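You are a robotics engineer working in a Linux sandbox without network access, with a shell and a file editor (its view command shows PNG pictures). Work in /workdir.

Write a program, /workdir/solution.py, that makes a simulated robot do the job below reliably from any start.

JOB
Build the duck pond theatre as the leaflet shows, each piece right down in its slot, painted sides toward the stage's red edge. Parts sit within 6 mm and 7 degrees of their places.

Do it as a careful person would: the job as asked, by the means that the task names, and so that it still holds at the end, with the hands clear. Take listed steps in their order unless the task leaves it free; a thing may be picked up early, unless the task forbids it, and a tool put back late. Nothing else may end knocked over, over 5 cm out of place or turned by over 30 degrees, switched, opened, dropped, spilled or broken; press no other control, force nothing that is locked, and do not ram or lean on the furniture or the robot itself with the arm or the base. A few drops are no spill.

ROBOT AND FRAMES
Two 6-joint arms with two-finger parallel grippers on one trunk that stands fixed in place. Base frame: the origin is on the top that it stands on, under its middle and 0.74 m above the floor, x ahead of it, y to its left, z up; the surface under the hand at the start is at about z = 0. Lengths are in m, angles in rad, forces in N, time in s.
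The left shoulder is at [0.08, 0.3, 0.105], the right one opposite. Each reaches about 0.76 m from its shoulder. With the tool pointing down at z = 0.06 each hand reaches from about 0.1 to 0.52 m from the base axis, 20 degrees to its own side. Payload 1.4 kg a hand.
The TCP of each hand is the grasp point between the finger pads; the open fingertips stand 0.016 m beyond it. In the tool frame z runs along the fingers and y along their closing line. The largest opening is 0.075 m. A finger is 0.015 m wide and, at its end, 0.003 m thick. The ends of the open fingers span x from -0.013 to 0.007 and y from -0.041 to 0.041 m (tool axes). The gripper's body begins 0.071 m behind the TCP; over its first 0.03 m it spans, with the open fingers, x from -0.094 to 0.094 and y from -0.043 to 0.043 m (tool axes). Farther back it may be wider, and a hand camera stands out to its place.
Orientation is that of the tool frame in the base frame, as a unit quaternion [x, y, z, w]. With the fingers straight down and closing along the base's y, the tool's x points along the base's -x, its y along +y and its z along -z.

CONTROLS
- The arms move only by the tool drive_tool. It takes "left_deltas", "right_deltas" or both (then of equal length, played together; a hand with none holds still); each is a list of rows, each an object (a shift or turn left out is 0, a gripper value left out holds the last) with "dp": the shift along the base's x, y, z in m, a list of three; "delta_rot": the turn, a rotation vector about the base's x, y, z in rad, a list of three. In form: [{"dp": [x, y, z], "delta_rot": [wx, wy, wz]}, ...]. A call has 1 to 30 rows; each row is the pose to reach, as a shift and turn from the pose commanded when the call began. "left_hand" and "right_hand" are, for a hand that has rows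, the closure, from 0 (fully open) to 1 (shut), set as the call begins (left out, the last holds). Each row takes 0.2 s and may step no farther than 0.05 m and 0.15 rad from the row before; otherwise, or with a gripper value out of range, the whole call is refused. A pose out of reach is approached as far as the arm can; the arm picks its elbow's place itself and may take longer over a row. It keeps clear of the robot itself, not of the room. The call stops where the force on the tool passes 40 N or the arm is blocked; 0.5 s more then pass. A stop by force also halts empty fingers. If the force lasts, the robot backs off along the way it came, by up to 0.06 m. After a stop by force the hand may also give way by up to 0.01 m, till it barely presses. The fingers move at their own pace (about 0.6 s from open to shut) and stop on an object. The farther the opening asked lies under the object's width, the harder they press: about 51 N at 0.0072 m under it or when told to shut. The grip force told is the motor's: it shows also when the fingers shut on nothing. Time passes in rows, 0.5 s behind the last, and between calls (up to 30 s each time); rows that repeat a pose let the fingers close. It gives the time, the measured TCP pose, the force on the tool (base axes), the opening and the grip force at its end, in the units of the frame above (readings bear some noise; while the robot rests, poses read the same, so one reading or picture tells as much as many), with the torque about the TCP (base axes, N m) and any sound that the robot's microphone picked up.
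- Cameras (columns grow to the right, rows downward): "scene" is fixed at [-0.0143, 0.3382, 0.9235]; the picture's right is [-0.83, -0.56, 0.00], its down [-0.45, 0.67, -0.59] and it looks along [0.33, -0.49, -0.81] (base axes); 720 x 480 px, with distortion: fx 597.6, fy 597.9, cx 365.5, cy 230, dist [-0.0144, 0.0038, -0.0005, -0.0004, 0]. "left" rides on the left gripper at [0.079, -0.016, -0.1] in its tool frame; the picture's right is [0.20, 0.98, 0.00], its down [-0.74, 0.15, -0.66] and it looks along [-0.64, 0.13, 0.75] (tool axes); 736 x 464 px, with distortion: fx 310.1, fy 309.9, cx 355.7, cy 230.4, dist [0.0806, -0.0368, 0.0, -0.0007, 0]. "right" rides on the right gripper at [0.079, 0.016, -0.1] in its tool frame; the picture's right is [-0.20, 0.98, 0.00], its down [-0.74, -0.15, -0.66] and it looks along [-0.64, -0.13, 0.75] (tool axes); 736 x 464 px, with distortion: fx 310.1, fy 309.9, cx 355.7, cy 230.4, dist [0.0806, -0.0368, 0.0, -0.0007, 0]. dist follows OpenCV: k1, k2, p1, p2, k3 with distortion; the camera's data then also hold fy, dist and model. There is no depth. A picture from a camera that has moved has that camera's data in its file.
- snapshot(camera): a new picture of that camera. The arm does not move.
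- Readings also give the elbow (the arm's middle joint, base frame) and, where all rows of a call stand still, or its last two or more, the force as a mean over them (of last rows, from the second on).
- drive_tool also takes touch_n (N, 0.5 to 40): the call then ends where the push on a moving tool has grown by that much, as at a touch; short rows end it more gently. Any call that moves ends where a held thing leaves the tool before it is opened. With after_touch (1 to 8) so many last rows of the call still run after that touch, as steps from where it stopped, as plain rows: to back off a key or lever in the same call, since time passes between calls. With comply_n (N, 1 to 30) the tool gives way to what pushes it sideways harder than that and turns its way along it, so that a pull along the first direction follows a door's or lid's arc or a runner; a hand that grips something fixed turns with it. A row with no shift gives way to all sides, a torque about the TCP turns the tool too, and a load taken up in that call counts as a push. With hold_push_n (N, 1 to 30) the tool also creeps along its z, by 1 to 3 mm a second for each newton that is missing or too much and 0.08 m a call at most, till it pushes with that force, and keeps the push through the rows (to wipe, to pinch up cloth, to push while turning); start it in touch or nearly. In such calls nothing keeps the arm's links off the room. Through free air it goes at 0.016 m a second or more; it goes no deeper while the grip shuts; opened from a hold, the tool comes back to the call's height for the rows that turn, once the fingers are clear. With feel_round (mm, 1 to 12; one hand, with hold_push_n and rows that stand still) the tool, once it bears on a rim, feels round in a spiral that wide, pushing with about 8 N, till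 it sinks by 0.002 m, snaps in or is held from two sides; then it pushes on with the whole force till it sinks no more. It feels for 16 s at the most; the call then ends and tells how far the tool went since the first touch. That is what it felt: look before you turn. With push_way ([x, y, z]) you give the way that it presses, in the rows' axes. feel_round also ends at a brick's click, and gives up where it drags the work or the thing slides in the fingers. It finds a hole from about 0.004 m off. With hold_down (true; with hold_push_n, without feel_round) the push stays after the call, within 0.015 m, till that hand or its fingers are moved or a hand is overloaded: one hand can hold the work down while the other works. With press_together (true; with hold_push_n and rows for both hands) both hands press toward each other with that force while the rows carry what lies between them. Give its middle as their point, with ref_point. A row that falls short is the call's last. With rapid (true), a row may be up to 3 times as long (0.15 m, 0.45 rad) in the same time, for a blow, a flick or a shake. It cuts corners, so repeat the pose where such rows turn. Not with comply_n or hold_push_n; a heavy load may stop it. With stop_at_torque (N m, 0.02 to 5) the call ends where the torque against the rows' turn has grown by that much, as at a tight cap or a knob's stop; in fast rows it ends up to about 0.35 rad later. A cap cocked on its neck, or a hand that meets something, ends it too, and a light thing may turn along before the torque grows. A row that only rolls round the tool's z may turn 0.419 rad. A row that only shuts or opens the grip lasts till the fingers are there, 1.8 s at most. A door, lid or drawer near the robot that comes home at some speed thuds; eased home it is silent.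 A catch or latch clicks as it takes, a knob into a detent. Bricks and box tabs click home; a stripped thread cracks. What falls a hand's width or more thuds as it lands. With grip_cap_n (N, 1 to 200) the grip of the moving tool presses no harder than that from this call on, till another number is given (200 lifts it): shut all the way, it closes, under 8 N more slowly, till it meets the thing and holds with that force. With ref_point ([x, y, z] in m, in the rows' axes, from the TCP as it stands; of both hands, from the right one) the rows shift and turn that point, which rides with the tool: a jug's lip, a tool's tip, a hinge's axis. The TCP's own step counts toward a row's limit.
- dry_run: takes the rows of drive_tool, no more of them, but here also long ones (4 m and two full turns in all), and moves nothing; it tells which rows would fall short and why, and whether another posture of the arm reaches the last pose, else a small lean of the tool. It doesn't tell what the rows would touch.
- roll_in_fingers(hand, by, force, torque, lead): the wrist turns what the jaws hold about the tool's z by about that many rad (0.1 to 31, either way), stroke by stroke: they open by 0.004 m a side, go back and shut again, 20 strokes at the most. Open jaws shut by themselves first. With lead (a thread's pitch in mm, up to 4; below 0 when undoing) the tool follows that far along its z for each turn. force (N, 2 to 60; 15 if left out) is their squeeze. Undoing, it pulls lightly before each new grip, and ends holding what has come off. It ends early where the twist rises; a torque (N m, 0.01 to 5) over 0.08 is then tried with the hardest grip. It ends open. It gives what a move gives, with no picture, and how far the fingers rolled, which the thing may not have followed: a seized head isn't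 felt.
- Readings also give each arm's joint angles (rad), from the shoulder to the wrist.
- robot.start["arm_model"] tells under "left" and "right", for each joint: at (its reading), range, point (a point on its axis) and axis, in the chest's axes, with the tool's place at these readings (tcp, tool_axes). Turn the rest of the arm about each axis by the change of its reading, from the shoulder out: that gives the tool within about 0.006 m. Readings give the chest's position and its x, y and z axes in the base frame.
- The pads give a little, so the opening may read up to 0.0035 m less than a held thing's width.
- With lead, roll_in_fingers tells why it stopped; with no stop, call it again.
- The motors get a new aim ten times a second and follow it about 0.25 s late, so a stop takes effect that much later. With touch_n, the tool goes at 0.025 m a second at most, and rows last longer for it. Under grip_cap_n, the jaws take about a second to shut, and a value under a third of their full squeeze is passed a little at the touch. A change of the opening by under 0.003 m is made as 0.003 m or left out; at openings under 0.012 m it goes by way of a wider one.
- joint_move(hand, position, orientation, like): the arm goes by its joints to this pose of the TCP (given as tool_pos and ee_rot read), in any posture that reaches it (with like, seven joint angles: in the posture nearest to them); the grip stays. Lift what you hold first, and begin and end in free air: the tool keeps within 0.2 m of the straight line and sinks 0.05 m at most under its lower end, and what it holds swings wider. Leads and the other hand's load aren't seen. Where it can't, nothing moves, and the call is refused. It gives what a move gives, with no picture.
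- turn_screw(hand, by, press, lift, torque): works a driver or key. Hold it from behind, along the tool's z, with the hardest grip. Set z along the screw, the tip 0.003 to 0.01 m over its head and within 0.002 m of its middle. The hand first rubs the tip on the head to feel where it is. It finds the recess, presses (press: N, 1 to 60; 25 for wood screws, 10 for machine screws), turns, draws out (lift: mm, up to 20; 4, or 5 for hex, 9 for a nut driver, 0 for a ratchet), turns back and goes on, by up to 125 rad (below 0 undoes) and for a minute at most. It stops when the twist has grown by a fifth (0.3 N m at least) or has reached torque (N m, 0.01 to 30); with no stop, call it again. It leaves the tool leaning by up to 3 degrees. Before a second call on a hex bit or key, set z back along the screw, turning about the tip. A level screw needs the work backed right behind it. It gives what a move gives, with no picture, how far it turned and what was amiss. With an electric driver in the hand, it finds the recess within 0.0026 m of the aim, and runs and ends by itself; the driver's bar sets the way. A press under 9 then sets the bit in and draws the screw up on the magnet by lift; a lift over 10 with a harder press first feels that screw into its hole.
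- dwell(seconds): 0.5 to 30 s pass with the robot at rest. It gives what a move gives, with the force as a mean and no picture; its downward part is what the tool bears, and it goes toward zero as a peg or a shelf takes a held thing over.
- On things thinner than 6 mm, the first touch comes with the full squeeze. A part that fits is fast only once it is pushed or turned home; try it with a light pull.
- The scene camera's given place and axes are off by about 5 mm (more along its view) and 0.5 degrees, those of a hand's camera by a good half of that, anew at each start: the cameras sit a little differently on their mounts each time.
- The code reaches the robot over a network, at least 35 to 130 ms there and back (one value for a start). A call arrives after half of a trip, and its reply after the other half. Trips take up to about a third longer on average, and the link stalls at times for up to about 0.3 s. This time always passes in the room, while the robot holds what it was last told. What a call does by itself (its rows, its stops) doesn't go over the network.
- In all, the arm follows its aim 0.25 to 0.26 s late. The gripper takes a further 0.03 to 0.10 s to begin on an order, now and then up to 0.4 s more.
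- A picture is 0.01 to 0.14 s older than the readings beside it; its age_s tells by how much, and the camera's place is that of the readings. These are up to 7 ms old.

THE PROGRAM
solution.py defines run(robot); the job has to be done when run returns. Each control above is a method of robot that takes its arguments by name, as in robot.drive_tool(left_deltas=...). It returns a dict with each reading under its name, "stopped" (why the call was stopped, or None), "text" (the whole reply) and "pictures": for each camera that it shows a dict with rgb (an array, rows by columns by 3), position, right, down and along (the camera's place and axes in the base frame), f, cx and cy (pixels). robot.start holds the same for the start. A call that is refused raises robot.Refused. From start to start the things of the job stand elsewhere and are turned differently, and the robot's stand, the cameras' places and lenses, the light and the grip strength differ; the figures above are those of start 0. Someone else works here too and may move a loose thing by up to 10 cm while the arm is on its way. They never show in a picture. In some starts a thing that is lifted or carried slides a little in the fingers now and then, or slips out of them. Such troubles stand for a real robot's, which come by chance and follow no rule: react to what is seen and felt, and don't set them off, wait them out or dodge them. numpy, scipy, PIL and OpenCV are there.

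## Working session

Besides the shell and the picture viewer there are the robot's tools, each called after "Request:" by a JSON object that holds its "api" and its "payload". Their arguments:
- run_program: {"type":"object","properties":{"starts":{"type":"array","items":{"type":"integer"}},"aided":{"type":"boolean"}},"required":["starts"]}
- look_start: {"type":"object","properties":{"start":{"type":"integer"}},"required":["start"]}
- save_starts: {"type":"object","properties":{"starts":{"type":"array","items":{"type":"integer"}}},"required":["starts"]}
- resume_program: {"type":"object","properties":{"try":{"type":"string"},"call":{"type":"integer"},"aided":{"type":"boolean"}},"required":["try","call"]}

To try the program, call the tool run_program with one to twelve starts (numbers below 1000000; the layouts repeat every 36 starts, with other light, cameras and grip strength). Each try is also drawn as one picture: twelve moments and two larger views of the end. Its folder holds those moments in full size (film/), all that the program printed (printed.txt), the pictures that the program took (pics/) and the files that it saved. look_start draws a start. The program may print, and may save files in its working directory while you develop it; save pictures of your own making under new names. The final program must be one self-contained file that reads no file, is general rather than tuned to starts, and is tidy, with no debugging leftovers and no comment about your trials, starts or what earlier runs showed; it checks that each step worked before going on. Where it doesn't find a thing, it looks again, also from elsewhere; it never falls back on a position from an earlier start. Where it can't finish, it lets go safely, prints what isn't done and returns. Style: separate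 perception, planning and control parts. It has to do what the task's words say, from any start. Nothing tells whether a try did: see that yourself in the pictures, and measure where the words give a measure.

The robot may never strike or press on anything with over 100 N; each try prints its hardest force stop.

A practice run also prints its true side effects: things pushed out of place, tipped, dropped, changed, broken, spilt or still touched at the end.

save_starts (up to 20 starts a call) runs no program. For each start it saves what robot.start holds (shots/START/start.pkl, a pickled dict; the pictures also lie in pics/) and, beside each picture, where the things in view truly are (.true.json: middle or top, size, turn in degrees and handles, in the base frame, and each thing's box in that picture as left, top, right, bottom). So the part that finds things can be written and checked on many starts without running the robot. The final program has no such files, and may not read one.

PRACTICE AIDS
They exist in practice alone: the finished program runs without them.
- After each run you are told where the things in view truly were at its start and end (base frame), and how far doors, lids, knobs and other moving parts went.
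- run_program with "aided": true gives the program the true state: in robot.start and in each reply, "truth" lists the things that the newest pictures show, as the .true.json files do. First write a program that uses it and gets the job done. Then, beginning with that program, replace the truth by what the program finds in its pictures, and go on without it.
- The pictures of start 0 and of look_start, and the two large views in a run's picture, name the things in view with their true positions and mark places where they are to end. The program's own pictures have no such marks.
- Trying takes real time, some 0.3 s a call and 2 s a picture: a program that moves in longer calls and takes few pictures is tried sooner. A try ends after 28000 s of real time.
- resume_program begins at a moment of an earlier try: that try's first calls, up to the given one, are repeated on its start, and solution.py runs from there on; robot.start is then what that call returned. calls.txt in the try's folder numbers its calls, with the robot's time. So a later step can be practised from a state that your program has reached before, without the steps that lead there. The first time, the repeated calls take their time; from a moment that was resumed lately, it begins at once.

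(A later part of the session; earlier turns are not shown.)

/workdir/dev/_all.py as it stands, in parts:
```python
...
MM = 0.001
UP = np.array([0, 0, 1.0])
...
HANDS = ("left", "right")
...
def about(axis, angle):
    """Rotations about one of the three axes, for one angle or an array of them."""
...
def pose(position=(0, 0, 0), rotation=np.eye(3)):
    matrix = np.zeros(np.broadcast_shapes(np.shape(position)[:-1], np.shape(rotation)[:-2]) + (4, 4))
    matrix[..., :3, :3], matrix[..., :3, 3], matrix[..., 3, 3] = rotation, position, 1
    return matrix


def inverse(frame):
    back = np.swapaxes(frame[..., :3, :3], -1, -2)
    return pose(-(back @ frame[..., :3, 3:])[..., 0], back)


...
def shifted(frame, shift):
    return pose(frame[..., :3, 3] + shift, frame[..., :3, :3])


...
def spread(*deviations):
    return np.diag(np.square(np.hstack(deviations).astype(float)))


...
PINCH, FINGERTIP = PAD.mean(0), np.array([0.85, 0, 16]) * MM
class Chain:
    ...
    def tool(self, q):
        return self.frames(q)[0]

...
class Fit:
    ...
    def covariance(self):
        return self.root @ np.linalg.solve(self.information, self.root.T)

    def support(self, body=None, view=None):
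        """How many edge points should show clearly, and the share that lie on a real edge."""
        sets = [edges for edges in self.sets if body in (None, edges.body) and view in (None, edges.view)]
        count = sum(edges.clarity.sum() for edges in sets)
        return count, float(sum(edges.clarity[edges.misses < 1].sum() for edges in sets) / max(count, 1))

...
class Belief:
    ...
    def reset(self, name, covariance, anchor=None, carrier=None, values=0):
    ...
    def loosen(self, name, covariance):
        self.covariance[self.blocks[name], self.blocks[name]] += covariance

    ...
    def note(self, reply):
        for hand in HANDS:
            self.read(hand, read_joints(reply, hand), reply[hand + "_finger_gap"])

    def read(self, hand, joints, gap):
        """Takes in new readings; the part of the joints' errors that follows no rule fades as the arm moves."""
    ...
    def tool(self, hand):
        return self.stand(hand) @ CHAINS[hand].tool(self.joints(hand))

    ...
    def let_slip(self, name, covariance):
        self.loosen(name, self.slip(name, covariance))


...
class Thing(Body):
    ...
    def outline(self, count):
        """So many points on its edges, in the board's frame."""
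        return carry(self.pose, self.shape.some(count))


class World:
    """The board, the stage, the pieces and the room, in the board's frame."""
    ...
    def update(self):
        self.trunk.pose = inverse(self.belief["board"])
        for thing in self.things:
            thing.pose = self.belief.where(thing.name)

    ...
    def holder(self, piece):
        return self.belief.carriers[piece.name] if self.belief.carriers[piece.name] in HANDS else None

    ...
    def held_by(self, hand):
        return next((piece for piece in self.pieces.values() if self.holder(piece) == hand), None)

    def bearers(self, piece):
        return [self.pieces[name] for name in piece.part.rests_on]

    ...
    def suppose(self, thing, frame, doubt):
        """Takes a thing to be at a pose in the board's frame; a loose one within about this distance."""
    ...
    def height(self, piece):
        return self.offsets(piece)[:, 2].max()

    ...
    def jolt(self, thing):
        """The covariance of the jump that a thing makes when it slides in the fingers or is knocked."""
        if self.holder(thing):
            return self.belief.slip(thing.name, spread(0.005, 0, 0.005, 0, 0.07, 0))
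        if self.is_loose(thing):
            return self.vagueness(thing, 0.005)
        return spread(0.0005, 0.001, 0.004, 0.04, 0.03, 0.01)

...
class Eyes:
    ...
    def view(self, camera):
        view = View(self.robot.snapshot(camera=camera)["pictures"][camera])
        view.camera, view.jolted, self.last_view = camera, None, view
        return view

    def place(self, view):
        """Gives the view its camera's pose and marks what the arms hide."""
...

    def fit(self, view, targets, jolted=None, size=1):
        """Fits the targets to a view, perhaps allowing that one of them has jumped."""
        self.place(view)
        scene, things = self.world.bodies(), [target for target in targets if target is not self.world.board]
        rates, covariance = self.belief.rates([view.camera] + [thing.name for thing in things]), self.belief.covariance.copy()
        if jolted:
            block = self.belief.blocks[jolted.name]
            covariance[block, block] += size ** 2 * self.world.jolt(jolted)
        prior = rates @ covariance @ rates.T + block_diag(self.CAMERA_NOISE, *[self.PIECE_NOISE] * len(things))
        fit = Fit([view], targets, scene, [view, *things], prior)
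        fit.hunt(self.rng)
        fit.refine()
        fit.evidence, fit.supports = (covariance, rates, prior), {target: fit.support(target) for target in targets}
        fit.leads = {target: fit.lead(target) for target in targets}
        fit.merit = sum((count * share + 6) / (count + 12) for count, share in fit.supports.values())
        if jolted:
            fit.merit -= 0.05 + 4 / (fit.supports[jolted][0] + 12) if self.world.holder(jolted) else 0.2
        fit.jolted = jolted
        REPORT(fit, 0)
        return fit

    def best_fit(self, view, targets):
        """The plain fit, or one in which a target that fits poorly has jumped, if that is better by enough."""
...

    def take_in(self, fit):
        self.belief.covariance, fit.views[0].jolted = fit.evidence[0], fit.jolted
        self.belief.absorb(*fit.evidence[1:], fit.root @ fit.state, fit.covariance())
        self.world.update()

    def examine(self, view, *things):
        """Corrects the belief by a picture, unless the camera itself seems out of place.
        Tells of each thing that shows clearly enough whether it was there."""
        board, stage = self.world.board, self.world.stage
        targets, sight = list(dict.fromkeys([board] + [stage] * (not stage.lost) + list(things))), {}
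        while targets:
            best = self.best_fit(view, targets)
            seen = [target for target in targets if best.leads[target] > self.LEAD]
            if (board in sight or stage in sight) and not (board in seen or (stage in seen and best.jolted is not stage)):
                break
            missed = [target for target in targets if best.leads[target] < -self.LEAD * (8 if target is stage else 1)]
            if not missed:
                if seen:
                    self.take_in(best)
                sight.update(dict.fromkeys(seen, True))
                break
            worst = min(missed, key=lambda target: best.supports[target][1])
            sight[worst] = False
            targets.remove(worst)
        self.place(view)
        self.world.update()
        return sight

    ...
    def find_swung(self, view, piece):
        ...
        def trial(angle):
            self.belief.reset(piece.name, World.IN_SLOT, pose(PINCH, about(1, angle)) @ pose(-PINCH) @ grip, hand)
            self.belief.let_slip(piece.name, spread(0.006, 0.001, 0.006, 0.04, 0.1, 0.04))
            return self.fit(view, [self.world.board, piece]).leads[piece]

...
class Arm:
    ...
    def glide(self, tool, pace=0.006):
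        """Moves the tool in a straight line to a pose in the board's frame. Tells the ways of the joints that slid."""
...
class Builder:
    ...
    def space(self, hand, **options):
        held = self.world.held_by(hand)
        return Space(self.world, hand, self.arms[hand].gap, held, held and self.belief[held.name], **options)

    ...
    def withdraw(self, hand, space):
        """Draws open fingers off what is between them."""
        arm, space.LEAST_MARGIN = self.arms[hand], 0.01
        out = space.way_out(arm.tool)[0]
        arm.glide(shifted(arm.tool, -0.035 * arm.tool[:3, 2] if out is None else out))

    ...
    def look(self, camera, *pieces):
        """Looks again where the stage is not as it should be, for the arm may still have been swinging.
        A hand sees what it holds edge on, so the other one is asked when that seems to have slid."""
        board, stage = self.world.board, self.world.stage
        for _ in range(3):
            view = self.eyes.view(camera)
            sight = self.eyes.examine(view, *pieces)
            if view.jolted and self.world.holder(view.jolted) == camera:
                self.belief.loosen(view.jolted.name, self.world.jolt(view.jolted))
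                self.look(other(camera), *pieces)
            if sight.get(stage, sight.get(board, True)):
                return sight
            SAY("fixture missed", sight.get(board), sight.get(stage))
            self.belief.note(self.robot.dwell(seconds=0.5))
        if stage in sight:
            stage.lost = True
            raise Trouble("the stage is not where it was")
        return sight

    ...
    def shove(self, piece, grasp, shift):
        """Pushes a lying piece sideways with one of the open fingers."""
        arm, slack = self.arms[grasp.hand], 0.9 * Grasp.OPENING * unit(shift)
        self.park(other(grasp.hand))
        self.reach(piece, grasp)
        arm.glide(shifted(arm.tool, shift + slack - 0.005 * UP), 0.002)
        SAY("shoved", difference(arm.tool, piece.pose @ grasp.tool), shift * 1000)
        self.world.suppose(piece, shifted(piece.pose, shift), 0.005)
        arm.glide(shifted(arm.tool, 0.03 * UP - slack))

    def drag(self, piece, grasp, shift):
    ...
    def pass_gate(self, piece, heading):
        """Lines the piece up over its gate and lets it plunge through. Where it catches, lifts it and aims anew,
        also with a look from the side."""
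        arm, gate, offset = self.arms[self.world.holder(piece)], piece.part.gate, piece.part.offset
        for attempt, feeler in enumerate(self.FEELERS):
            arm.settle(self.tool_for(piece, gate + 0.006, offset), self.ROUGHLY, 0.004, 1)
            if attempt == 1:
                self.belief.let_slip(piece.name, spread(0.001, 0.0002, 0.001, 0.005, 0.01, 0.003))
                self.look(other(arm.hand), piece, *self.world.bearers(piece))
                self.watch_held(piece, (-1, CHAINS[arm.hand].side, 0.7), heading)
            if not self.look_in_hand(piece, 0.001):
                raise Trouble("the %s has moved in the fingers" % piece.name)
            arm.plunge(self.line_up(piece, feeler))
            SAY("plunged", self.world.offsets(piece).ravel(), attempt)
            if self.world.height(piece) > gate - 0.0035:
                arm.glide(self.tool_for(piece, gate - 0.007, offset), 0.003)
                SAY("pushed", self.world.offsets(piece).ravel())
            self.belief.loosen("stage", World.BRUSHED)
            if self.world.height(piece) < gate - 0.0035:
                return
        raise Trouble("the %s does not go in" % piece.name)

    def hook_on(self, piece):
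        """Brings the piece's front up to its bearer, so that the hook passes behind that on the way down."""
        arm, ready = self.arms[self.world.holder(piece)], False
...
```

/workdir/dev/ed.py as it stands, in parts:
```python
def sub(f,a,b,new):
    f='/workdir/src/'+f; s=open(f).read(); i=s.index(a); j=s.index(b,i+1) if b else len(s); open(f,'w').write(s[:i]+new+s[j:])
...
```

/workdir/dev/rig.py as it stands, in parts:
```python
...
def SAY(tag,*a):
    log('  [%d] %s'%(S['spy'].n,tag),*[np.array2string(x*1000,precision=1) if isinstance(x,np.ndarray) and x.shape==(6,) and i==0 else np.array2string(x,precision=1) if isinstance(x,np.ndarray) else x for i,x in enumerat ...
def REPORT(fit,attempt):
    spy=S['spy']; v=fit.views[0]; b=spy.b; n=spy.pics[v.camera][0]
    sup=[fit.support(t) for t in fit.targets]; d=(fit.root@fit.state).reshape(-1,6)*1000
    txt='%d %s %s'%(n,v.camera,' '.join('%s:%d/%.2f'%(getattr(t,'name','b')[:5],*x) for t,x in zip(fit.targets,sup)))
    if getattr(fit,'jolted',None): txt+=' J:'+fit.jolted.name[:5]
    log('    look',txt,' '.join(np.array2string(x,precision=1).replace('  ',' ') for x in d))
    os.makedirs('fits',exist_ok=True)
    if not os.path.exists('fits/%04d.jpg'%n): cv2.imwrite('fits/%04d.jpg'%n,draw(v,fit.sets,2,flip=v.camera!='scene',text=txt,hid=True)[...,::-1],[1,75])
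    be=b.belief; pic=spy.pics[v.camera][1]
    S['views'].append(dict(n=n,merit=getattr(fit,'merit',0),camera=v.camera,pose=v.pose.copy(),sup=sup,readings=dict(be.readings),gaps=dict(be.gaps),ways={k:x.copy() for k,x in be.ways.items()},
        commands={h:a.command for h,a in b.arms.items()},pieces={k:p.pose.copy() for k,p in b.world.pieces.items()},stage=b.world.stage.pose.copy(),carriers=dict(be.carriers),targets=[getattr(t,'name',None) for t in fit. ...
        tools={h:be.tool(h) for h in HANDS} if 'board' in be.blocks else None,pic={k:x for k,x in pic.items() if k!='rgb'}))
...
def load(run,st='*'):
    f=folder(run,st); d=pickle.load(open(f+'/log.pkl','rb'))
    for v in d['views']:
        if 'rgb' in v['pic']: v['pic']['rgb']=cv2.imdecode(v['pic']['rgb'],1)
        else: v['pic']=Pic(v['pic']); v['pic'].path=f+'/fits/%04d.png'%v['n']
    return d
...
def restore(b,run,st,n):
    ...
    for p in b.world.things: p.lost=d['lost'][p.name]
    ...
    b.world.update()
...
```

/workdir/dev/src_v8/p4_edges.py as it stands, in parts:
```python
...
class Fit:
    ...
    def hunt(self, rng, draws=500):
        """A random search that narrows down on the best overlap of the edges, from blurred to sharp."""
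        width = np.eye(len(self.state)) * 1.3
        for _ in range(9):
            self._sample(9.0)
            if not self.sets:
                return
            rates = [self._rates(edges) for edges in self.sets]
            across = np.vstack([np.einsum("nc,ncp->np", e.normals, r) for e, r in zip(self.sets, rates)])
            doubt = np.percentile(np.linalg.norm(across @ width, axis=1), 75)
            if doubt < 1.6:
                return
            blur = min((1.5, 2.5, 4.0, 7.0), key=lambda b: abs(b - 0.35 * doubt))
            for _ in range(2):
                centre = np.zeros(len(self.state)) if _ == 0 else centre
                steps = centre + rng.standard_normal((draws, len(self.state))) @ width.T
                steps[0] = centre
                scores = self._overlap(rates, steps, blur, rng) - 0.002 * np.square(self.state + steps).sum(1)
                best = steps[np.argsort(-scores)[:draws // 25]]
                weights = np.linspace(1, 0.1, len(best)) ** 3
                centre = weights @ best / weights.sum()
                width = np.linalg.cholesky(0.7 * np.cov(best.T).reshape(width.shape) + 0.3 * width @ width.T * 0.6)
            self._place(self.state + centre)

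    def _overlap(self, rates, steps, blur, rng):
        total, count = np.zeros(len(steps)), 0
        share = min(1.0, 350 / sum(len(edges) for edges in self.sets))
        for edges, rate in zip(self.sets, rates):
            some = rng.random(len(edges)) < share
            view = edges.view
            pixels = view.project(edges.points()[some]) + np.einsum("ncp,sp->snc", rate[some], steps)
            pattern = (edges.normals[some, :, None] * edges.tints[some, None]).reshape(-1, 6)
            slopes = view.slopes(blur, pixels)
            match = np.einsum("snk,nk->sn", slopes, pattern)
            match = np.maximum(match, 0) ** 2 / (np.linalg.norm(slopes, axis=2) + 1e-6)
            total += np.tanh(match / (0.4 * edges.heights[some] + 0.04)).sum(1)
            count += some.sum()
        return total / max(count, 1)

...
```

View /workdir/pics/a.png

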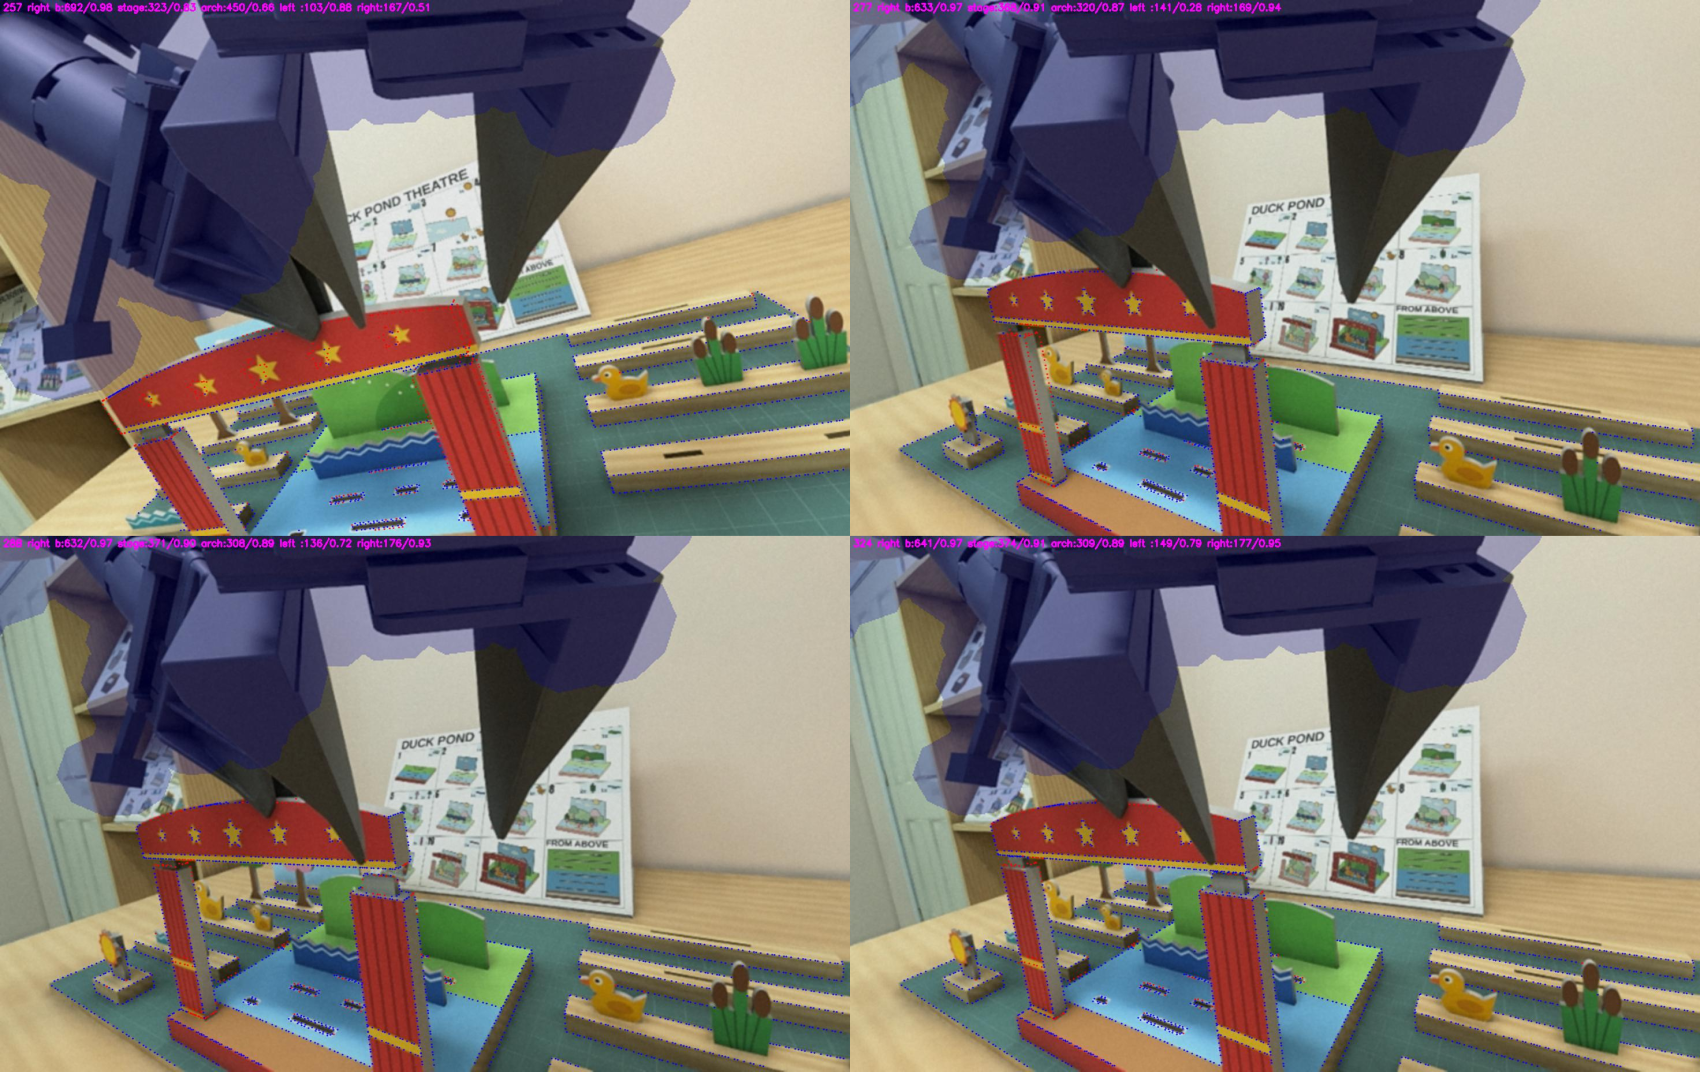

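```bash
cd /workdir; cat > dev/t80.py <<'EOF'
import sys; sys.path.insert(0,'/workdir/dev')
import lib
from lib import *
import rig
lib.SAY=lambda *a:0
def REPORT(fit,a):
    sup=[fit.support(t) for t in fit.targets]; d=(fit.root@fit.state).reshape(-1,6)*1000
    print('   ',R.n,fit.views[0].camera,' '.join('%s:%d/%.2f'%(getattr(t,'name','b')[:5],*x) for t,x in zip(fit.targets,sup)),'J',getattr(fit.jolted,'name',fit.jolted),'%.3f'%fit.merit,np.round(d[2],1))
lib.REPORT=REPORT
run,st,n0=28,514,250
d=rig.load(run,st); pics={v['n']:v['pic'] for v in d['views']}
class R:
    n=0; Refused=Exception
    start=next(x[2] for x in d['log'] if x[0]!='snapshot')
    def snapshot(s,camera): p=pics[R.n]; return {'pictures':{camera:dict(p,rgb=p['rgb'])}}
b=Builder(R()); rig.restore(b,run,st,n0); arch=b.world.pieces['arch']; near=(arch,*b.world.bearers(arch))
for n in range(n0+1,256):
    name,kw,rep=d['log'][n-1]; R.n=n
    if name!='snapshot': b.belief.note(rep); continue
    if n==253: b.belief.let_slip('arch',spread(0.006,0,0.006,0,0.06,0))
    if n==255:
        if abs(b.belief['arch'][0,3]-before[0,3])<0.004:
            b.belief.anchors['arch']=shifted(b.belief.anchors['arch'],b.belief.tool('left')[:3,:3].T@[0,0.009,0])
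        b.belief.loosen('arch',b.world.jolt(arch)); b.world.update()
        v=b.eyes.view('right')
        for k in range(3): b.eyes.best_fit(v,[b.world.board,b.world.stage,*near])
        break
    before=b.belief['arch']
    b.eyes.examine(b.eyes.view(kw['camera']),*near)
EOF
python3 dev/t80.py
```

```text
    253 right b:691/0.98 stage:310/0.82 arch:442/0.82 left :97/0.92 right:177/0.92 J None 4.357 [-1.2 -3.5 -8.6 28.9 11.  -0.6]
    253 right b:691/0.98 stage:310/0.82 arch:446/0.89 left :97/0.92 right:177/0.92 J arch 4.369 [-1.  -3.4 -8.7 29.6 10.4  1.1]
    254 left b:244/0.97 stage:3/1.00 arch:136/0.81 left :0/0.00 right:100/0.96 J None 3.761 [ 0.9  0.5 -0.2  1.8 -8.1  1.4]
    254 left b:242/0.97 stage:3/1.00 arch:130/0.87 left :0/0.00 right:100/0.95 J arch 3.737 [ 1.1  2.6 -0.7 13.1 -7.2  3.5]
    254 left b:242/0.97 stage:3/1.00 arch:124/0.89 left :0/0.00 right:101/0.96 J arch 3.756 [ 1.   9.  -0.3  0.5 -7.6  2.9]
    255 right b:691/0.99 stage:315/0.83 arch:424/0.69 left :97/0.92 right:176/0.93 J None 4.254 [-0.1 -1.4  0.1 -1.6  0.3 -0.1]
    255 right b:691/0.99 stage:315/0.82 arch:425/0.68 left :97/0.92 right:176/0.93 J arch 4.186 [-0.1 -1.4  0.1 -1.6  0.3 -0.1]
    255 right b:691/0.99 stage:315/0.82 arch:425/0.69 left :97/0.92 right:176/0.93 J arch 4.192 [-0.1 -1.5  0.1 -1.6  0.3 -0.1]
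    255 right b:691/0.99 stage:315/0.83 arch:424/0.69 left :97/0.92 right:176/0.93 J None 4.254 [-0.1 -1.4  0.1 -1.6  0.3 -0.1]
    255 right b:691/0.99 stage:315/0.82 arch:425/0.68 left :97/0.92 right:176/0.93 J arch 4.186 [-0.1 -1.4  0.1 -1.6  0.3 -0.1]
    255 right b:691/0.99 stage:315/0.82 arch:425/0.69 left :97/0.92 right:176/0.93 J arch 4.192 [-0.1 -1.5  0.1 -1.6  0.3 -0.1]
    255 right b:691/0.99 stage:315/0.83 arch:424/0.69 left :97/0.92 right:176/0.93 J None 4.254 [-0.1 -1.4  0.1 -1.6  0.3 -0.1]
    255 right b:691/0.99 stage:315/0.82 arch:425/0.68 left :97/0.92 right:176/0.93 J arch 4.186 [-0.1 -1.4  0.1 -1.6  0.3 -0.1]
    255 right b:691/0.99 stage:315/0.82 arch:425/0.69 left :97/0.92 right:176/0.93 J arch 4.192 [-0.1 -1.5  0.1 -1.6  0.3 -0.1]
```

```bash
cd /workdir; cp -r src dev/src_v9; cat dev/lib.py | head -40; cat > dev/t81.py <<'EOF'
"""slip recovery on logged views"""
import sys; sys.path.insert(0,'/workdir/dev')
import lib
from lib import *
import rig,copy
lib.SAY=lambda *a:0; lib.REPORT=lambda *a:0
rng=np.random.default_rng(int(sys.argv[1])); res=collections.defaultdict(list); t0=time.time()
for f in sorted(glob.glob('/workdir/runs/027_start*'))[int(sys.argv[1])%2::2]:
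    st=int(f.split('start')[1]); d=rig.load(27,st); states=sorted(int(os.path.basename(x)[:4]) for x in glob.glob(f+'/state/*.pkl'))
    best={}
    for v in d['views']:
        if v['n'] not in best or v['merit']>best[v['n']]['merit']: best[v['n']]=v
    held=lambda v:[t for t in v['targets'] if t and v['carriers'].get(t) in HANDS]
    cand=[v for v in best.values() if v['camera']!='scene' and held(v) and v['sup'][v['targets'].index(held(v)[0])][1]>0.78 and v['sup'][v['targets'].index(held(v)[0])][0]>25]
    for own in (0,1):
        c=[v for v in cand if (v['carriers'][held(v)[0]]==v['camera'])==own]
        for v in rng.choice(c,int(sys.argv[2]),replace=False):
            class R:
                Refused=Exception; start=next(x[2] for x in d['log'] if x[0]!='snapshot')
                def snapshot(s,camera): p=v['pic']; return {'pictures':{camera:dict(p,rgb=p['rgb'])}}
            b=Builder(R()); rig.restore(b,27,st,max(s for s in states if s<=v['n'])); be=b.belief
            for h in HANDS: be.read(h,v['readings'][h],v['gaps'][h]); be.ways[h]=v['ways'][h]
            be.anchors['stage']=v['stage']; be.state[be.blocks['stage']]=0
            for name,P in v['pieces'].items():
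                car=v['carriers'][name]; be.reset(name,World.IN_SLOT,inverse(v['tools'][car] if car in HANDS else v['stage'] if car=='stage' else v['pieces'][car] if car else np.eye(4))@P,car)
            b.world.update(); piece=b.world.pieces[held(v)[0]]; things=[b.world.pieces[t] for t in v['targets'] if t in b.world.pieces]
            be.let_slip(piece.name,spread(0.001,0.0003,0.001,0.003,0.01,0.003))
            view=b.eyes.view(v['camera']); b.eyes.examine(view,*things); s=b.eyes.examine(view,*things)
            if not s.get(piece): continue
            saved=copy.deepcopy(be.__dict__); truth=piece.outline(40); g=be[piece.name]
            for size in (0,3,6,10):
              for mode in ('look','grip'):
                be.__dict__.update(copy.deepcopy(saved)); r=np.random.default_rng([st,v['n'],size]); a=r.uniform(0,7)
                slip=pose(PINCH+size*MM*np.array([np.cos(a),0,np.sin(a)]),about(1,r.normal()*0.008*size))@pose(-PINCH)
                be.anchors[piece.name]=slip@g; be.state[be.blocks[piece.name]]=0
                be.let_slip(piece.name,spread(np.array([1,.12,1,3,10,3])*0.001) if mode=='look' else spread(.006,0,.006,0,.06,0))
                be.loosen((v['camera'],'drift'),0.1*spread(be.DRIFT)); b.world.update()
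                t=time.process_time(); s=b.eyes.examine(view,*things); err=np.linalg.norm(piece.outline(40)-truth,axis=1).max()
                res[own,mode,size].append((err<0.0015,s.get(piece) is True and err>0.002,s.get(piece) is False,time.process_time()-t))
                if s.get(piece) and err>0.002 and not own and size==0: print('wrong',st,v['n'],piece.name,mode,size,err)
for k in sorted(res): print(k,len(res[k]),'ok %.2f wrong %.2f missed %.2f cpu %.2f'%tuple(np.mean(res[k],0)))
print(time.time()-t0)
EOF
export OMP_NUM_THREADS=1 OPENBLAS_NUM_THREADS=1; (python3 dev/t81.py 0 6 > /tmp/a0.txt 2>&1 &  sleep 3; python3 dev/t81.py 1 6 > /tmp/a1.txt 2>&1; wait); paste /tmp/a0.txt /tmp/a1.txt
```

```text
import os; os.environ["OPENBLAS_NUM_THREADS"]=os.environ["OMP_NUM_THREADS"]="1"
import glob,pickle,json,os,sys,time
_src="".join(open(f).read()+"\n\n" for f in sorted(glob.glob("/workdir/src/p*.py")))
if open('/workdir/dev/_all.py').read()!=_src: open('/workdir/dev/_all.py','w').write(_src)
exec(compile(_src,'/workdir/dev/_all.py','exec'))
np.set_printoptions(precision=4,suppress=True,linewidth=180)
def save(n,im): cv2.imwrite('/workdir/pics/'+n+'.png',np.ascontiguousarray(np.clip(im,0,255).astype(np.uint8)[...,::-1]))
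def start(n): return pickle.load(open(f'/workdir/shots/{n}/start.pkl','rb'))
def truth(n): return json.load(open(f'/workdir/shots/{n}/pics/000_scene.true.json'))['things']
def stage_xy(n):
    t=[x for x in truth(n) if x['name']=='sky flat'][0]['centre']
    return np.array([t[0]-0.182,t[1]-0.267])
def draw(view,sets,sc=1,flip=True,text='',hid=True):
    im=view.image.copy()
    if hid: m=view.cover<9; im[m]=im[m]*0.75+[0,0,40]
    im=cv2.resize(im,None,fx=sc,fy=sc,interpolation=cv2.INTER_CUBIC); im=np.clip(im,0,255).astype(np.uint8)
    for e in sets:
        if e.view is not view: continue
        px=view.project(e.points()); m=e.misses if e.misses is not None else np.zeros(len(e))
        for p,k in zip(px,m):
            cv2.circle(im,tuple(np.round(((p+.5)*sc-.5)*16).astype(int)),14,(0,0,255) if k<1 else (255,0,0),-1,cv2.LINE_AA,4)
    if flip: im=np.ascontiguousarray(im[::-1,::-1])
    cv2.putText(im,text,(5,18),0,0.55,(255,0,255),2)
    return im
def grid(ims,cols):
    ims=[cv2.resize(i,ims[0].shape[1::-1]) for i in ims]
    while len(ims)%cols: ims.append(ims[0]*0)
    return np.vstack([np.hstack(ims[i:i+cols]) for i in range(0,len(ims),cols)])
def ortho(view,o,u,v,w,h,scene=None):
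    j,i=np.meshgrid(np.arange(w),np.arange(h))
    P=(np.array(o)+j[...,None]*np.array(u)+i[...,None]*np.array(v)).reshape(-1,3)
    m=view.project(P).reshape(h,w,2).astype(np.float32); ok=view.shows(P,1).reshape(h,w)
    return cv2.remap(view.image,m[...,0],m[...,1],cv2.INTER_CUBIC),ok
FITS=[]
def REPORT(fit,attempt): FITS.append(fit)
class Still:
    def __init__(s,st): s.start=st
    def snapshot(s,camera): return s.start
def reads(belief,r):
    for h in HANDS: belief.read(h,CHAINS[h].solve(pose(r[h+'_tool_pos'],Rotation.from_quat(r[h+'_ee_rot']).as_matrix())),r[h+'_finger_gap'])
(0, 'grip', 0) 30 ok 1.00 wrong 0.00 missed 0.00 cpu 0.38	(0, 'grip', 0) 30 ok 1.00 wrong 0.00 missed 0.00 cpu 0.33
(0, 'grip', 3) 30 ok 1.00 wrong 0.00 missed 0.00 cpu 0.37	(0, 'grip', 3) 30 ok 1.00 wrong 0.00 missed 0.00 cpu 0.34
(0, 'grip', 6) 30 ok 0.70 wrong 0.00 missed 0.27 cpu 0.53	(0, 'grip', 6) 30 ok 0.60 wrong 0.03 missed 0.33 cpu 0.53
(0, 'grip', 10) 30 ok 0.37 wrong 0.03 missed 0.57 cpu 0.70	(0, 'grip', 10) 30 ok 0.30 wrong 0.00 missed 0.67 cpu 0.66
(0, 'look', 0) 30 ok 1.00 wrong 0.00 missed 0.00 cpu 0.35	(0, 'look', 0) 30 ok 1.00 wrong 0.00 missed 0.00 cpu 0.30
(0, 'look', 3) 30 ok 0.87 wrong 0.10 missed 0.00 cpu 0.36	(0, 'look', 3) 30 ok 0.93 wrong 0.00 missed 0.00 cpu 0.35
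(0, 'look', 6) 30 ok 0.63 wrong 0.03 missed 0.33 cpu 0.61	(0, 'look', 6) 30 ok 0.50 wrong 0.10 missed 0.33 cpu 0.60
(0, 'look', 10) 30 ok 0.37 wrong 0.03 missed 0.57 cpu 0.76	(0, 'look', 10) 30 ok 0.30 wrong 0.00 missed 0.60 cpu 0.72
(1, 'grip', 0) 30 ok 1.00 wrong 0.00 missed 0.00 cpu 0.35	(1, 'grip', 0) 30 ok 0.90 wrong 0.07 missed 0.00 cpu 0.38
(1, 'grip', 3) 30 ok 0.77 wrong 0.13 missed 0.03 cpu 0.40	(1, 'grip', 3) 30 ok 0.63 wrong 0.30 missed 0.03 cpu 0.35
(1, 'grip', 6) 30 ok 0.43 wrong 0.33 missed 0.10 cpu 0.42	(1, 'grip', 6) 30 ok 0.40 wrong 0.33 missed 0.17 cpu 0.52
(1, 'grip', 10) 30 ok 0.17 wrong 0.37 missed 0.20 cpu 0.54	(1, 'grip', 10) 30 ok 0.43 wrong 0.23 missed 0.20 cpu 0.55
(1, 'look', 0) 30 ok 1.00 wrong 0.00 missed 0.00 cpu 0.33	(1, 'look', 0) 30 ok 0.97 wrong 0.00 missed 0.00 cpu 0.33
(1, 'look', 3) 30 ok 0.37 wrong 0.53 missed 0.00 cpu 0.44	(1, 'look', 3) 30 ok 0.47 wrong 0.50 missed 0.03 cpu 0.42
(1, 'look', 6) 30 ok 0.30 wrong 0.47 missed 0.13 cpu 0.49	(1, 'look', 6) 30 ok 0.20 wrong 0.60 missed 0.13 cpu 0.53
(1, 'look', 10) 30 ok 0.23 wrong 0.47 missed 0.27 cpu 0.56	(1, 'look', 10) 30 ok 0.40 wrong 0.23 missed 0.20 cpu 0.56
293.2905168533325	286.9757480621338
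```

```bash
cd /workdir; cat dev/ed.py; cat > /tmp/e1.py <<'EOF'
import sys; sys.path.insert(0,'/workdir/dev')
from ed import *
rep('p4_edges.py','''            across = np.vstack([np.einsum("nc,ncp->np", e.normals, r) for e, r in zip(self.sets, rates)])
            doubt = np.percentile(np.linalg.norm(across @ width, axis=1), 75)
''','''            doubts = [np.linalg.norm(np.einsum("nc,ncp->np", e.normals, r) @ width, axis=1) for e, r in zip(self.sets, rates)]
            doubt = max(np.percentile(each, 75) * min(1, len(each) / 10) for each in doubts)
''')
rep('p4_edges.py','scores = self._overlap(rates, steps, blur, rng)','scores = self._overlap(rates, doubts, steps, blur, rng)')
rep('p4_edges.py','''    def _overlap(self, rates, steps, blur, rng):
        total, count = np.zeros(len(steps)), 0
        share = min(1.0, 350 / sum(len(edges) for edges in self.sets))
        for edges, rate in zip(self.sets, rates):
            some = rng.random(len(edges)) < share
''','''    def _overlap(self, rates, doubts, steps, blur, rng):
        """How well the edges meet those of the pictures after each step, judged mainly by those that are in doubt."""
        total, count, shares = np.zeros(len(steps)), 0, [np.minimum(doubt / (2 * blur), 1) ** 2 for doubt in doubts]
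        for edges, rate, share in zip(self.sets, rates, shares):
            some = rng.random(len(edges)) < share * min(1, 350 / sum(map(np.sum, shares)))
''')
EOF
python3 /tmp/e1.py; export OMP_NUM_THREADS=1 OPENBLAS_NUM_THREADS=1; (python3 dev/t81.py 0 6 > /tmp/b0.txt 2>&1 &  sleep 3; python3 dev/t81.py 1 6 > /tmp/b1.txt 2>&1; wait); paste /tmp/b0.txt /tmp/b1.txt
```

```text
def sub(f,a,b,new):
    f='/workdir/src/'+f; s=open(f).read(); i=s.index(a); j=s.index(b,i+1) if b else len(s); open(f,'w').write(s[:i]+new+s[j:])
def rep(f,a,b):
    f='/workdir/src/'+f; s=open(f).read(); assert s.count(a)==1,(s.count(a),a); open(f,'w').write(s.replace(a,b))
(0, 'grip', 0) 30 ok 1.00 wrong 0.00 missed 0.00 cpu 0.46	(0, 'grip', 0) 30 ok 1.00 wrong 0.00 missed 0.00 cpu 0.40
(0, 'grip', 3) 30 ok 1.00 wrong 0.00 missed 0.00 cpu 0.41	(0, 'grip', 3) 30 ok 0.97 wrong 0.00 missed 0.03 cpu 0.43
(0, 'grip', 6) 30 ok 1.00 wrong 0.00 missed 0.00 cpu 0.42	(0, 'grip', 6) 30 ok 1.00 wrong 0.00 missed 0.00 cpu 0.39
(0, 'grip', 10) 30 ok 0.97 wrong 0.03 missed 0.00 cpu 0.44	(0, 'grip', 10) 30 ok 1.00 wrong 0.00 missed 0.00 cpu 0.41
(0, 'look', 0) 30 ok 1.00 wrong 0.00 missed 0.00 cpu 0.39	(0, 'look', 0) 30 ok 1.00 wrong 0.00 missed 0.00 cpu 0.36
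(0, 'look', 3) 30 ok 0.87 wrong 0.07 missed 0.00 cpu 0.43	(0, 'look', 3) 30 ok 0.93 wrong 0.00 missed 0.00 cpu 0.42
(0, 'look', 6) 30 ok 0.93 wrong 0.03 missed 0.03 cpu 0.47	(0, 'look', 6) 30 ok 0.97 wrong 0.00 missed 0.00 cpu 0.46
(0, 'look', 10) 30 ok 0.93 wrong 0.03 missed 0.00 cpu 0.64	(0, 'look', 10) 30 ok 1.00 wrong 0.00 missed 0.00 cpu 0.64
(1, 'grip', 0) 30 ok 0.97 wrong 0.00 missed 0.00 cpu 0.48	(1, 'grip', 0) 30 ok 0.90 wrong 0.10 missed 0.00 cpu 0.48
(1, 'grip', 3) 30 ok 0.90 wrong 0.10 missed 0.00 cpu 0.45	(1, 'grip', 3) 30 ok 0.73 wrong 0.23 missed 0.00 cpu 0.46
(1, 'grip', 6) 30 ok 0.90 wrong 0.10 missed 0.00 cpu 0.44	(1, 'grip', 6) 30 ok 0.60 wrong 0.37 missed 0.00 cpu 0.55
(1, 'grip', 10) 30 ok 0.63 wrong 0.27 missed 0.03 cpu 0.61	(1, 'grip', 10) 30 ok 0.73 wrong 0.20 missed 0.03 cpu 0.50
(1, 'look', 0) 30 ok 1.00 wrong 0.00 missed 0.00 cpu 0.39	(1, 'look', 0) 30 ok 0.97 wrong 0.00 missed 0.00 cpu 0.40
(1, 'look', 3) 30 ok 0.33 wrong 0.50 missed 0.00 cpu 0.55	(1, 'look', 3) 30 ok 0.57 wrong 0.40 missed 0.00 cpu 0.47
(1, 'look', 6) 30 ok 0.73 wrong 0.27 missed 0.00 cpu 0.49	(1, 'look', 6) 30 ok 0.47 wrong 0.47 missed 0.00 cpu 0.50
(1, 'look', 10) 30 ok 0.67 wrong 0.20 missed 0.00 cpu 0.60	(1, 'look', 10) 30 ok 0.57 wrong 0.27 missed 0.07 cpu 0.57
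300.3685784339905	291.36735248565674
```

```bash
cd /workdir; cat > /tmp/e2.py <<'EOF'
import sys; sys.path.insert(0,'/workdir/dev')
from ed import *
f='p6_eyes.py'
rep(f,'view.camera, view.jolted, self.last_view = camera, None, view','view.camera, view.jolts, self.last_view = camera, {}, view')
sub(f,'    def fit(self, view, targets','        self.place(view)\n        scene, things','''    def fit(self, view, targets, jolts):
        """Fits the targets to a view, allowing that some of them have made jumps of these sizes."""
''')
rep(f,'''        if jolted:
            block = self.belief.blocks[jolted.name]
            covariance[block, block] += size ** 2 * self.world.jolt(jolted)
''','''        for thing, size in jolts.items():
            block = self.belief.blocks[thing.name]
            covariance[block, block] += size ** 2 * self.world.jolt(thing)
''')
sub(f,'        if jolted:\n            fit.merit','    def take_in','''        fit.merit -= sum(0.05 + 4 / (fit.supports[thing][0] + 12) if self.world.holder(thing) else 0.2 for thing in jolts)
        fit.jolts = jolts
        REPORT(fit, 0)
        return fit

    def best_fit(self, view, targets):
        """The plain fit, or one in which targets that fit poorly have jumped, if that is better by enough."""
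        best = self.fit(view, targets, {})
        for target, size in itertools.product(sorted(targets, key=best.leads.get), (1, 2.5)):
            count, share = best.supports[target]
            loose = target is not self.world.board
            if count > (60 if target is self.world.stage else 20) and share < (0.85 if loose and self.world.holder(target) else 0.68):
                jolts = {**best.jolts, target: size} if loose else best.jolts
                best = max(best, self.fit(view, targets, jolts), key=lambda fit: fit.merit)
        best.jolts and SAY("jolted", *[thing.name for thing in best.jolts])
        return best

''')
rep(f,'fit.views[0].jolted = fit.evidence[0], fit.jolted','fit.views[0].jolts = fit.evidence[0], fit.jolts')
rep(f,'best.jolted is not stage','stage not in best.jolts')
rep(f,'self.fit(view, [self.world.board, piece]).leads','self.fit(view, [self.world.board, piece], {}).leads')
f='p9_job.py'
rep(f,'''        board, stage = self.world.board, self.world.stage
        for _ in range(3):''','''        board, stage, held = self.world.board, self.world.stage, self.world.held_by(camera)
        for _ in range(3):''')
rep(f,'''            if view.jolted and self.world.holder(view.jolted) == camera:
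                self.belief.loosen(view.jolted.name, self.world.jolt(view.jolted))
''','''            if held in view.jolts:
                self.belief.loosen(held.name, self.world.jolt(held))
''')
rep(f,'''            if self.world.height(piece) < gate - 0.0035:
                return
''','''            if self.world.height(piece) < gate - 0.0035:
                return
            arm.glide(shifted(arm.tool, 0.007 * UP), 0.003)
            for bearer in self.world.bearers(piece):
                self.belief.reset(bearer.name, World.TIPPED if piece.part.hangs else World.IN_SLOT, bearer.part.seat, "stage")
''')
rep(f,'''        self.world.suppose(piece, shifted(piece.pose, shift), 0.005)
        arm.glide(shifted(arm.tool, 0.03 * UP))
''','''        self.world.suppose(piece, shifted(piece.pose, shift), 0.005)
        self.withdraw(grasp.hand, self.space(grasp.hand))
''')
EOF
python3 /tmp/e2.py; grep -n "jolted" src/*.py dev/*.py | grep -v "_all.py\|dev/t[0-9]"; cat dev/fake.py | head -70; cat dev/t78.py
```

```text
src/p6_eyes.py:242:        best.jolts and SAY("jolted", *[thing.name for thing in best.jolts])
dev/rig.py:29:    if getattr(fit,'jolted',None): txt+=' J:'+fit.jolted.name[:5]
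"""kinematic stand-in used only to shake out code errors"""
import rig; from rig import *
class Fake:
    class Refused(Exception): pass
    def __init__(s,n):
        s.start=start(n); s.r=dict(s.start); s.c={h:pose(s.r[h+'_tool_pos'],Rotation.from_quat(s.r[h+'_ee_rot']).as_matrix()) for h in HANDS}; s.w=None; s.rows=0
    def _follow(s,h,tool):
        if not hasattr(s,'q'): s.q={k:CHAINS[k].solve(s.c[k]) for k in HANDS}; s.rng=np.random.default_rng(0)
        c=CHAINS[h].solve(tool)-Arm.BIAS; f=Arm.LEAD+Arm.LEAD_PER_LOAD*np.abs(CHAINS[h].load(c)); d=c-s.q[h]
        s.q[h]=np.where(np.abs(d)>f*1.05,c-np.sign(d)*f*(1+s.rng.normal(0,0.1,6)),s.q[h])
    def _r(s):
        for h in HANDS:
            s._follow(h,s.c[h]); t=CHAINS[h].tool(s.q[h])
            s.r[h+'_tool_pos']=t[:3,3]; s.r[h+'_ee_rot']=Rotation.from_matrix(t[:3,:3]).as_quat(); s.r[h+'_joint angles']=np.insert(s.q[h],2,0)
        return dict(s.r)
    def joint_move(s,hand,position,orientation,like): s.c[hand]=pose(position,Rotation.from_quat(orientation).as_matrix()); return s._r()
    def drive_tool(s,**kw):
        for h in HANDS:
            if h+'_deltas' in kw:
                R=np.array([[0]*6]+[r['dp']+r['delta_rot'] for r in kw[h+'_deltas']]); s.rows+=len(R)-1
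                for a,b in zip(R,R[1:]): assert np.linalg.norm((a-b)[:3])<.05 and np.linalg.norm(turn_vector(turn(a[3:])@turn(b[3:]).T))<.15,(a,b)
                for r in R[1:]: s._follow(h,nudged(s.c[h],r))
                s.c[h]=nudged(s.c[h],R[-1])
            if h+'_hand' in kw: s.r[h+'_finger_gap']=.075*(1-kw[h+'_hand']) or S.get('width',.004)-.0008
        return s._r()
    def snapshot(s,camera): return s.start
    def dwell(s,seconds): return s._r()
if __name__=='__main__':
    lib.Eyes.examine=lambda s,c,*a: s.world.update() or dict.fromkeys([s.world.board,s.world.stage,*a],True); lib.Eyes.calibrate_mount=lambda s,h: True; lib.Eyes.find=lambda s,v,t: setattr(t,'lost',False) or list(v)
    os.chdir('/tmp'); sys.path.insert(0,'/workdir'); import solution; f=Fake(int(sys.argv[1])); solution.run(f); print('rows',f.rows)
from lib import *
L=[]
lib_=sys.modules['lib']; lib_.SAY=lambda *a:L.append(a)
ns=list(map(int,sys.argv[1:])) or sorted(map(int,os.listdir('/workdir/shots')))
for n in ns:
    s=start(n); w=World()
    for h in HANDS: w.belief.read(h,read_joints(s,h),s[h+'_finger_gap'])
    e=Eyes(Still(s),w); t=time.time(); L.clear(); FITS.clear(); ok=e.find_board('scene')
    T=None
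    for m in (n,n%36,n%36+36):
        try: T=stage_xy(m)*1000; break
        except Exception: pass
    c=[x for x in L if x[0]=='board'][0]; f=FITS[0]
    print(n,n%36,ok,'colour',(c[1][:2]-T).round(),round(c[2],3),'final',(w.belief['board'][:2,3]*1000-T).round(),round(turn_vector(w.belief['board'])[2],3),' '.join('%d/%.2f'%x for x in f.supports.values()),len(FITS),'%.1fs'%(time.time()-t),flush=True)
```

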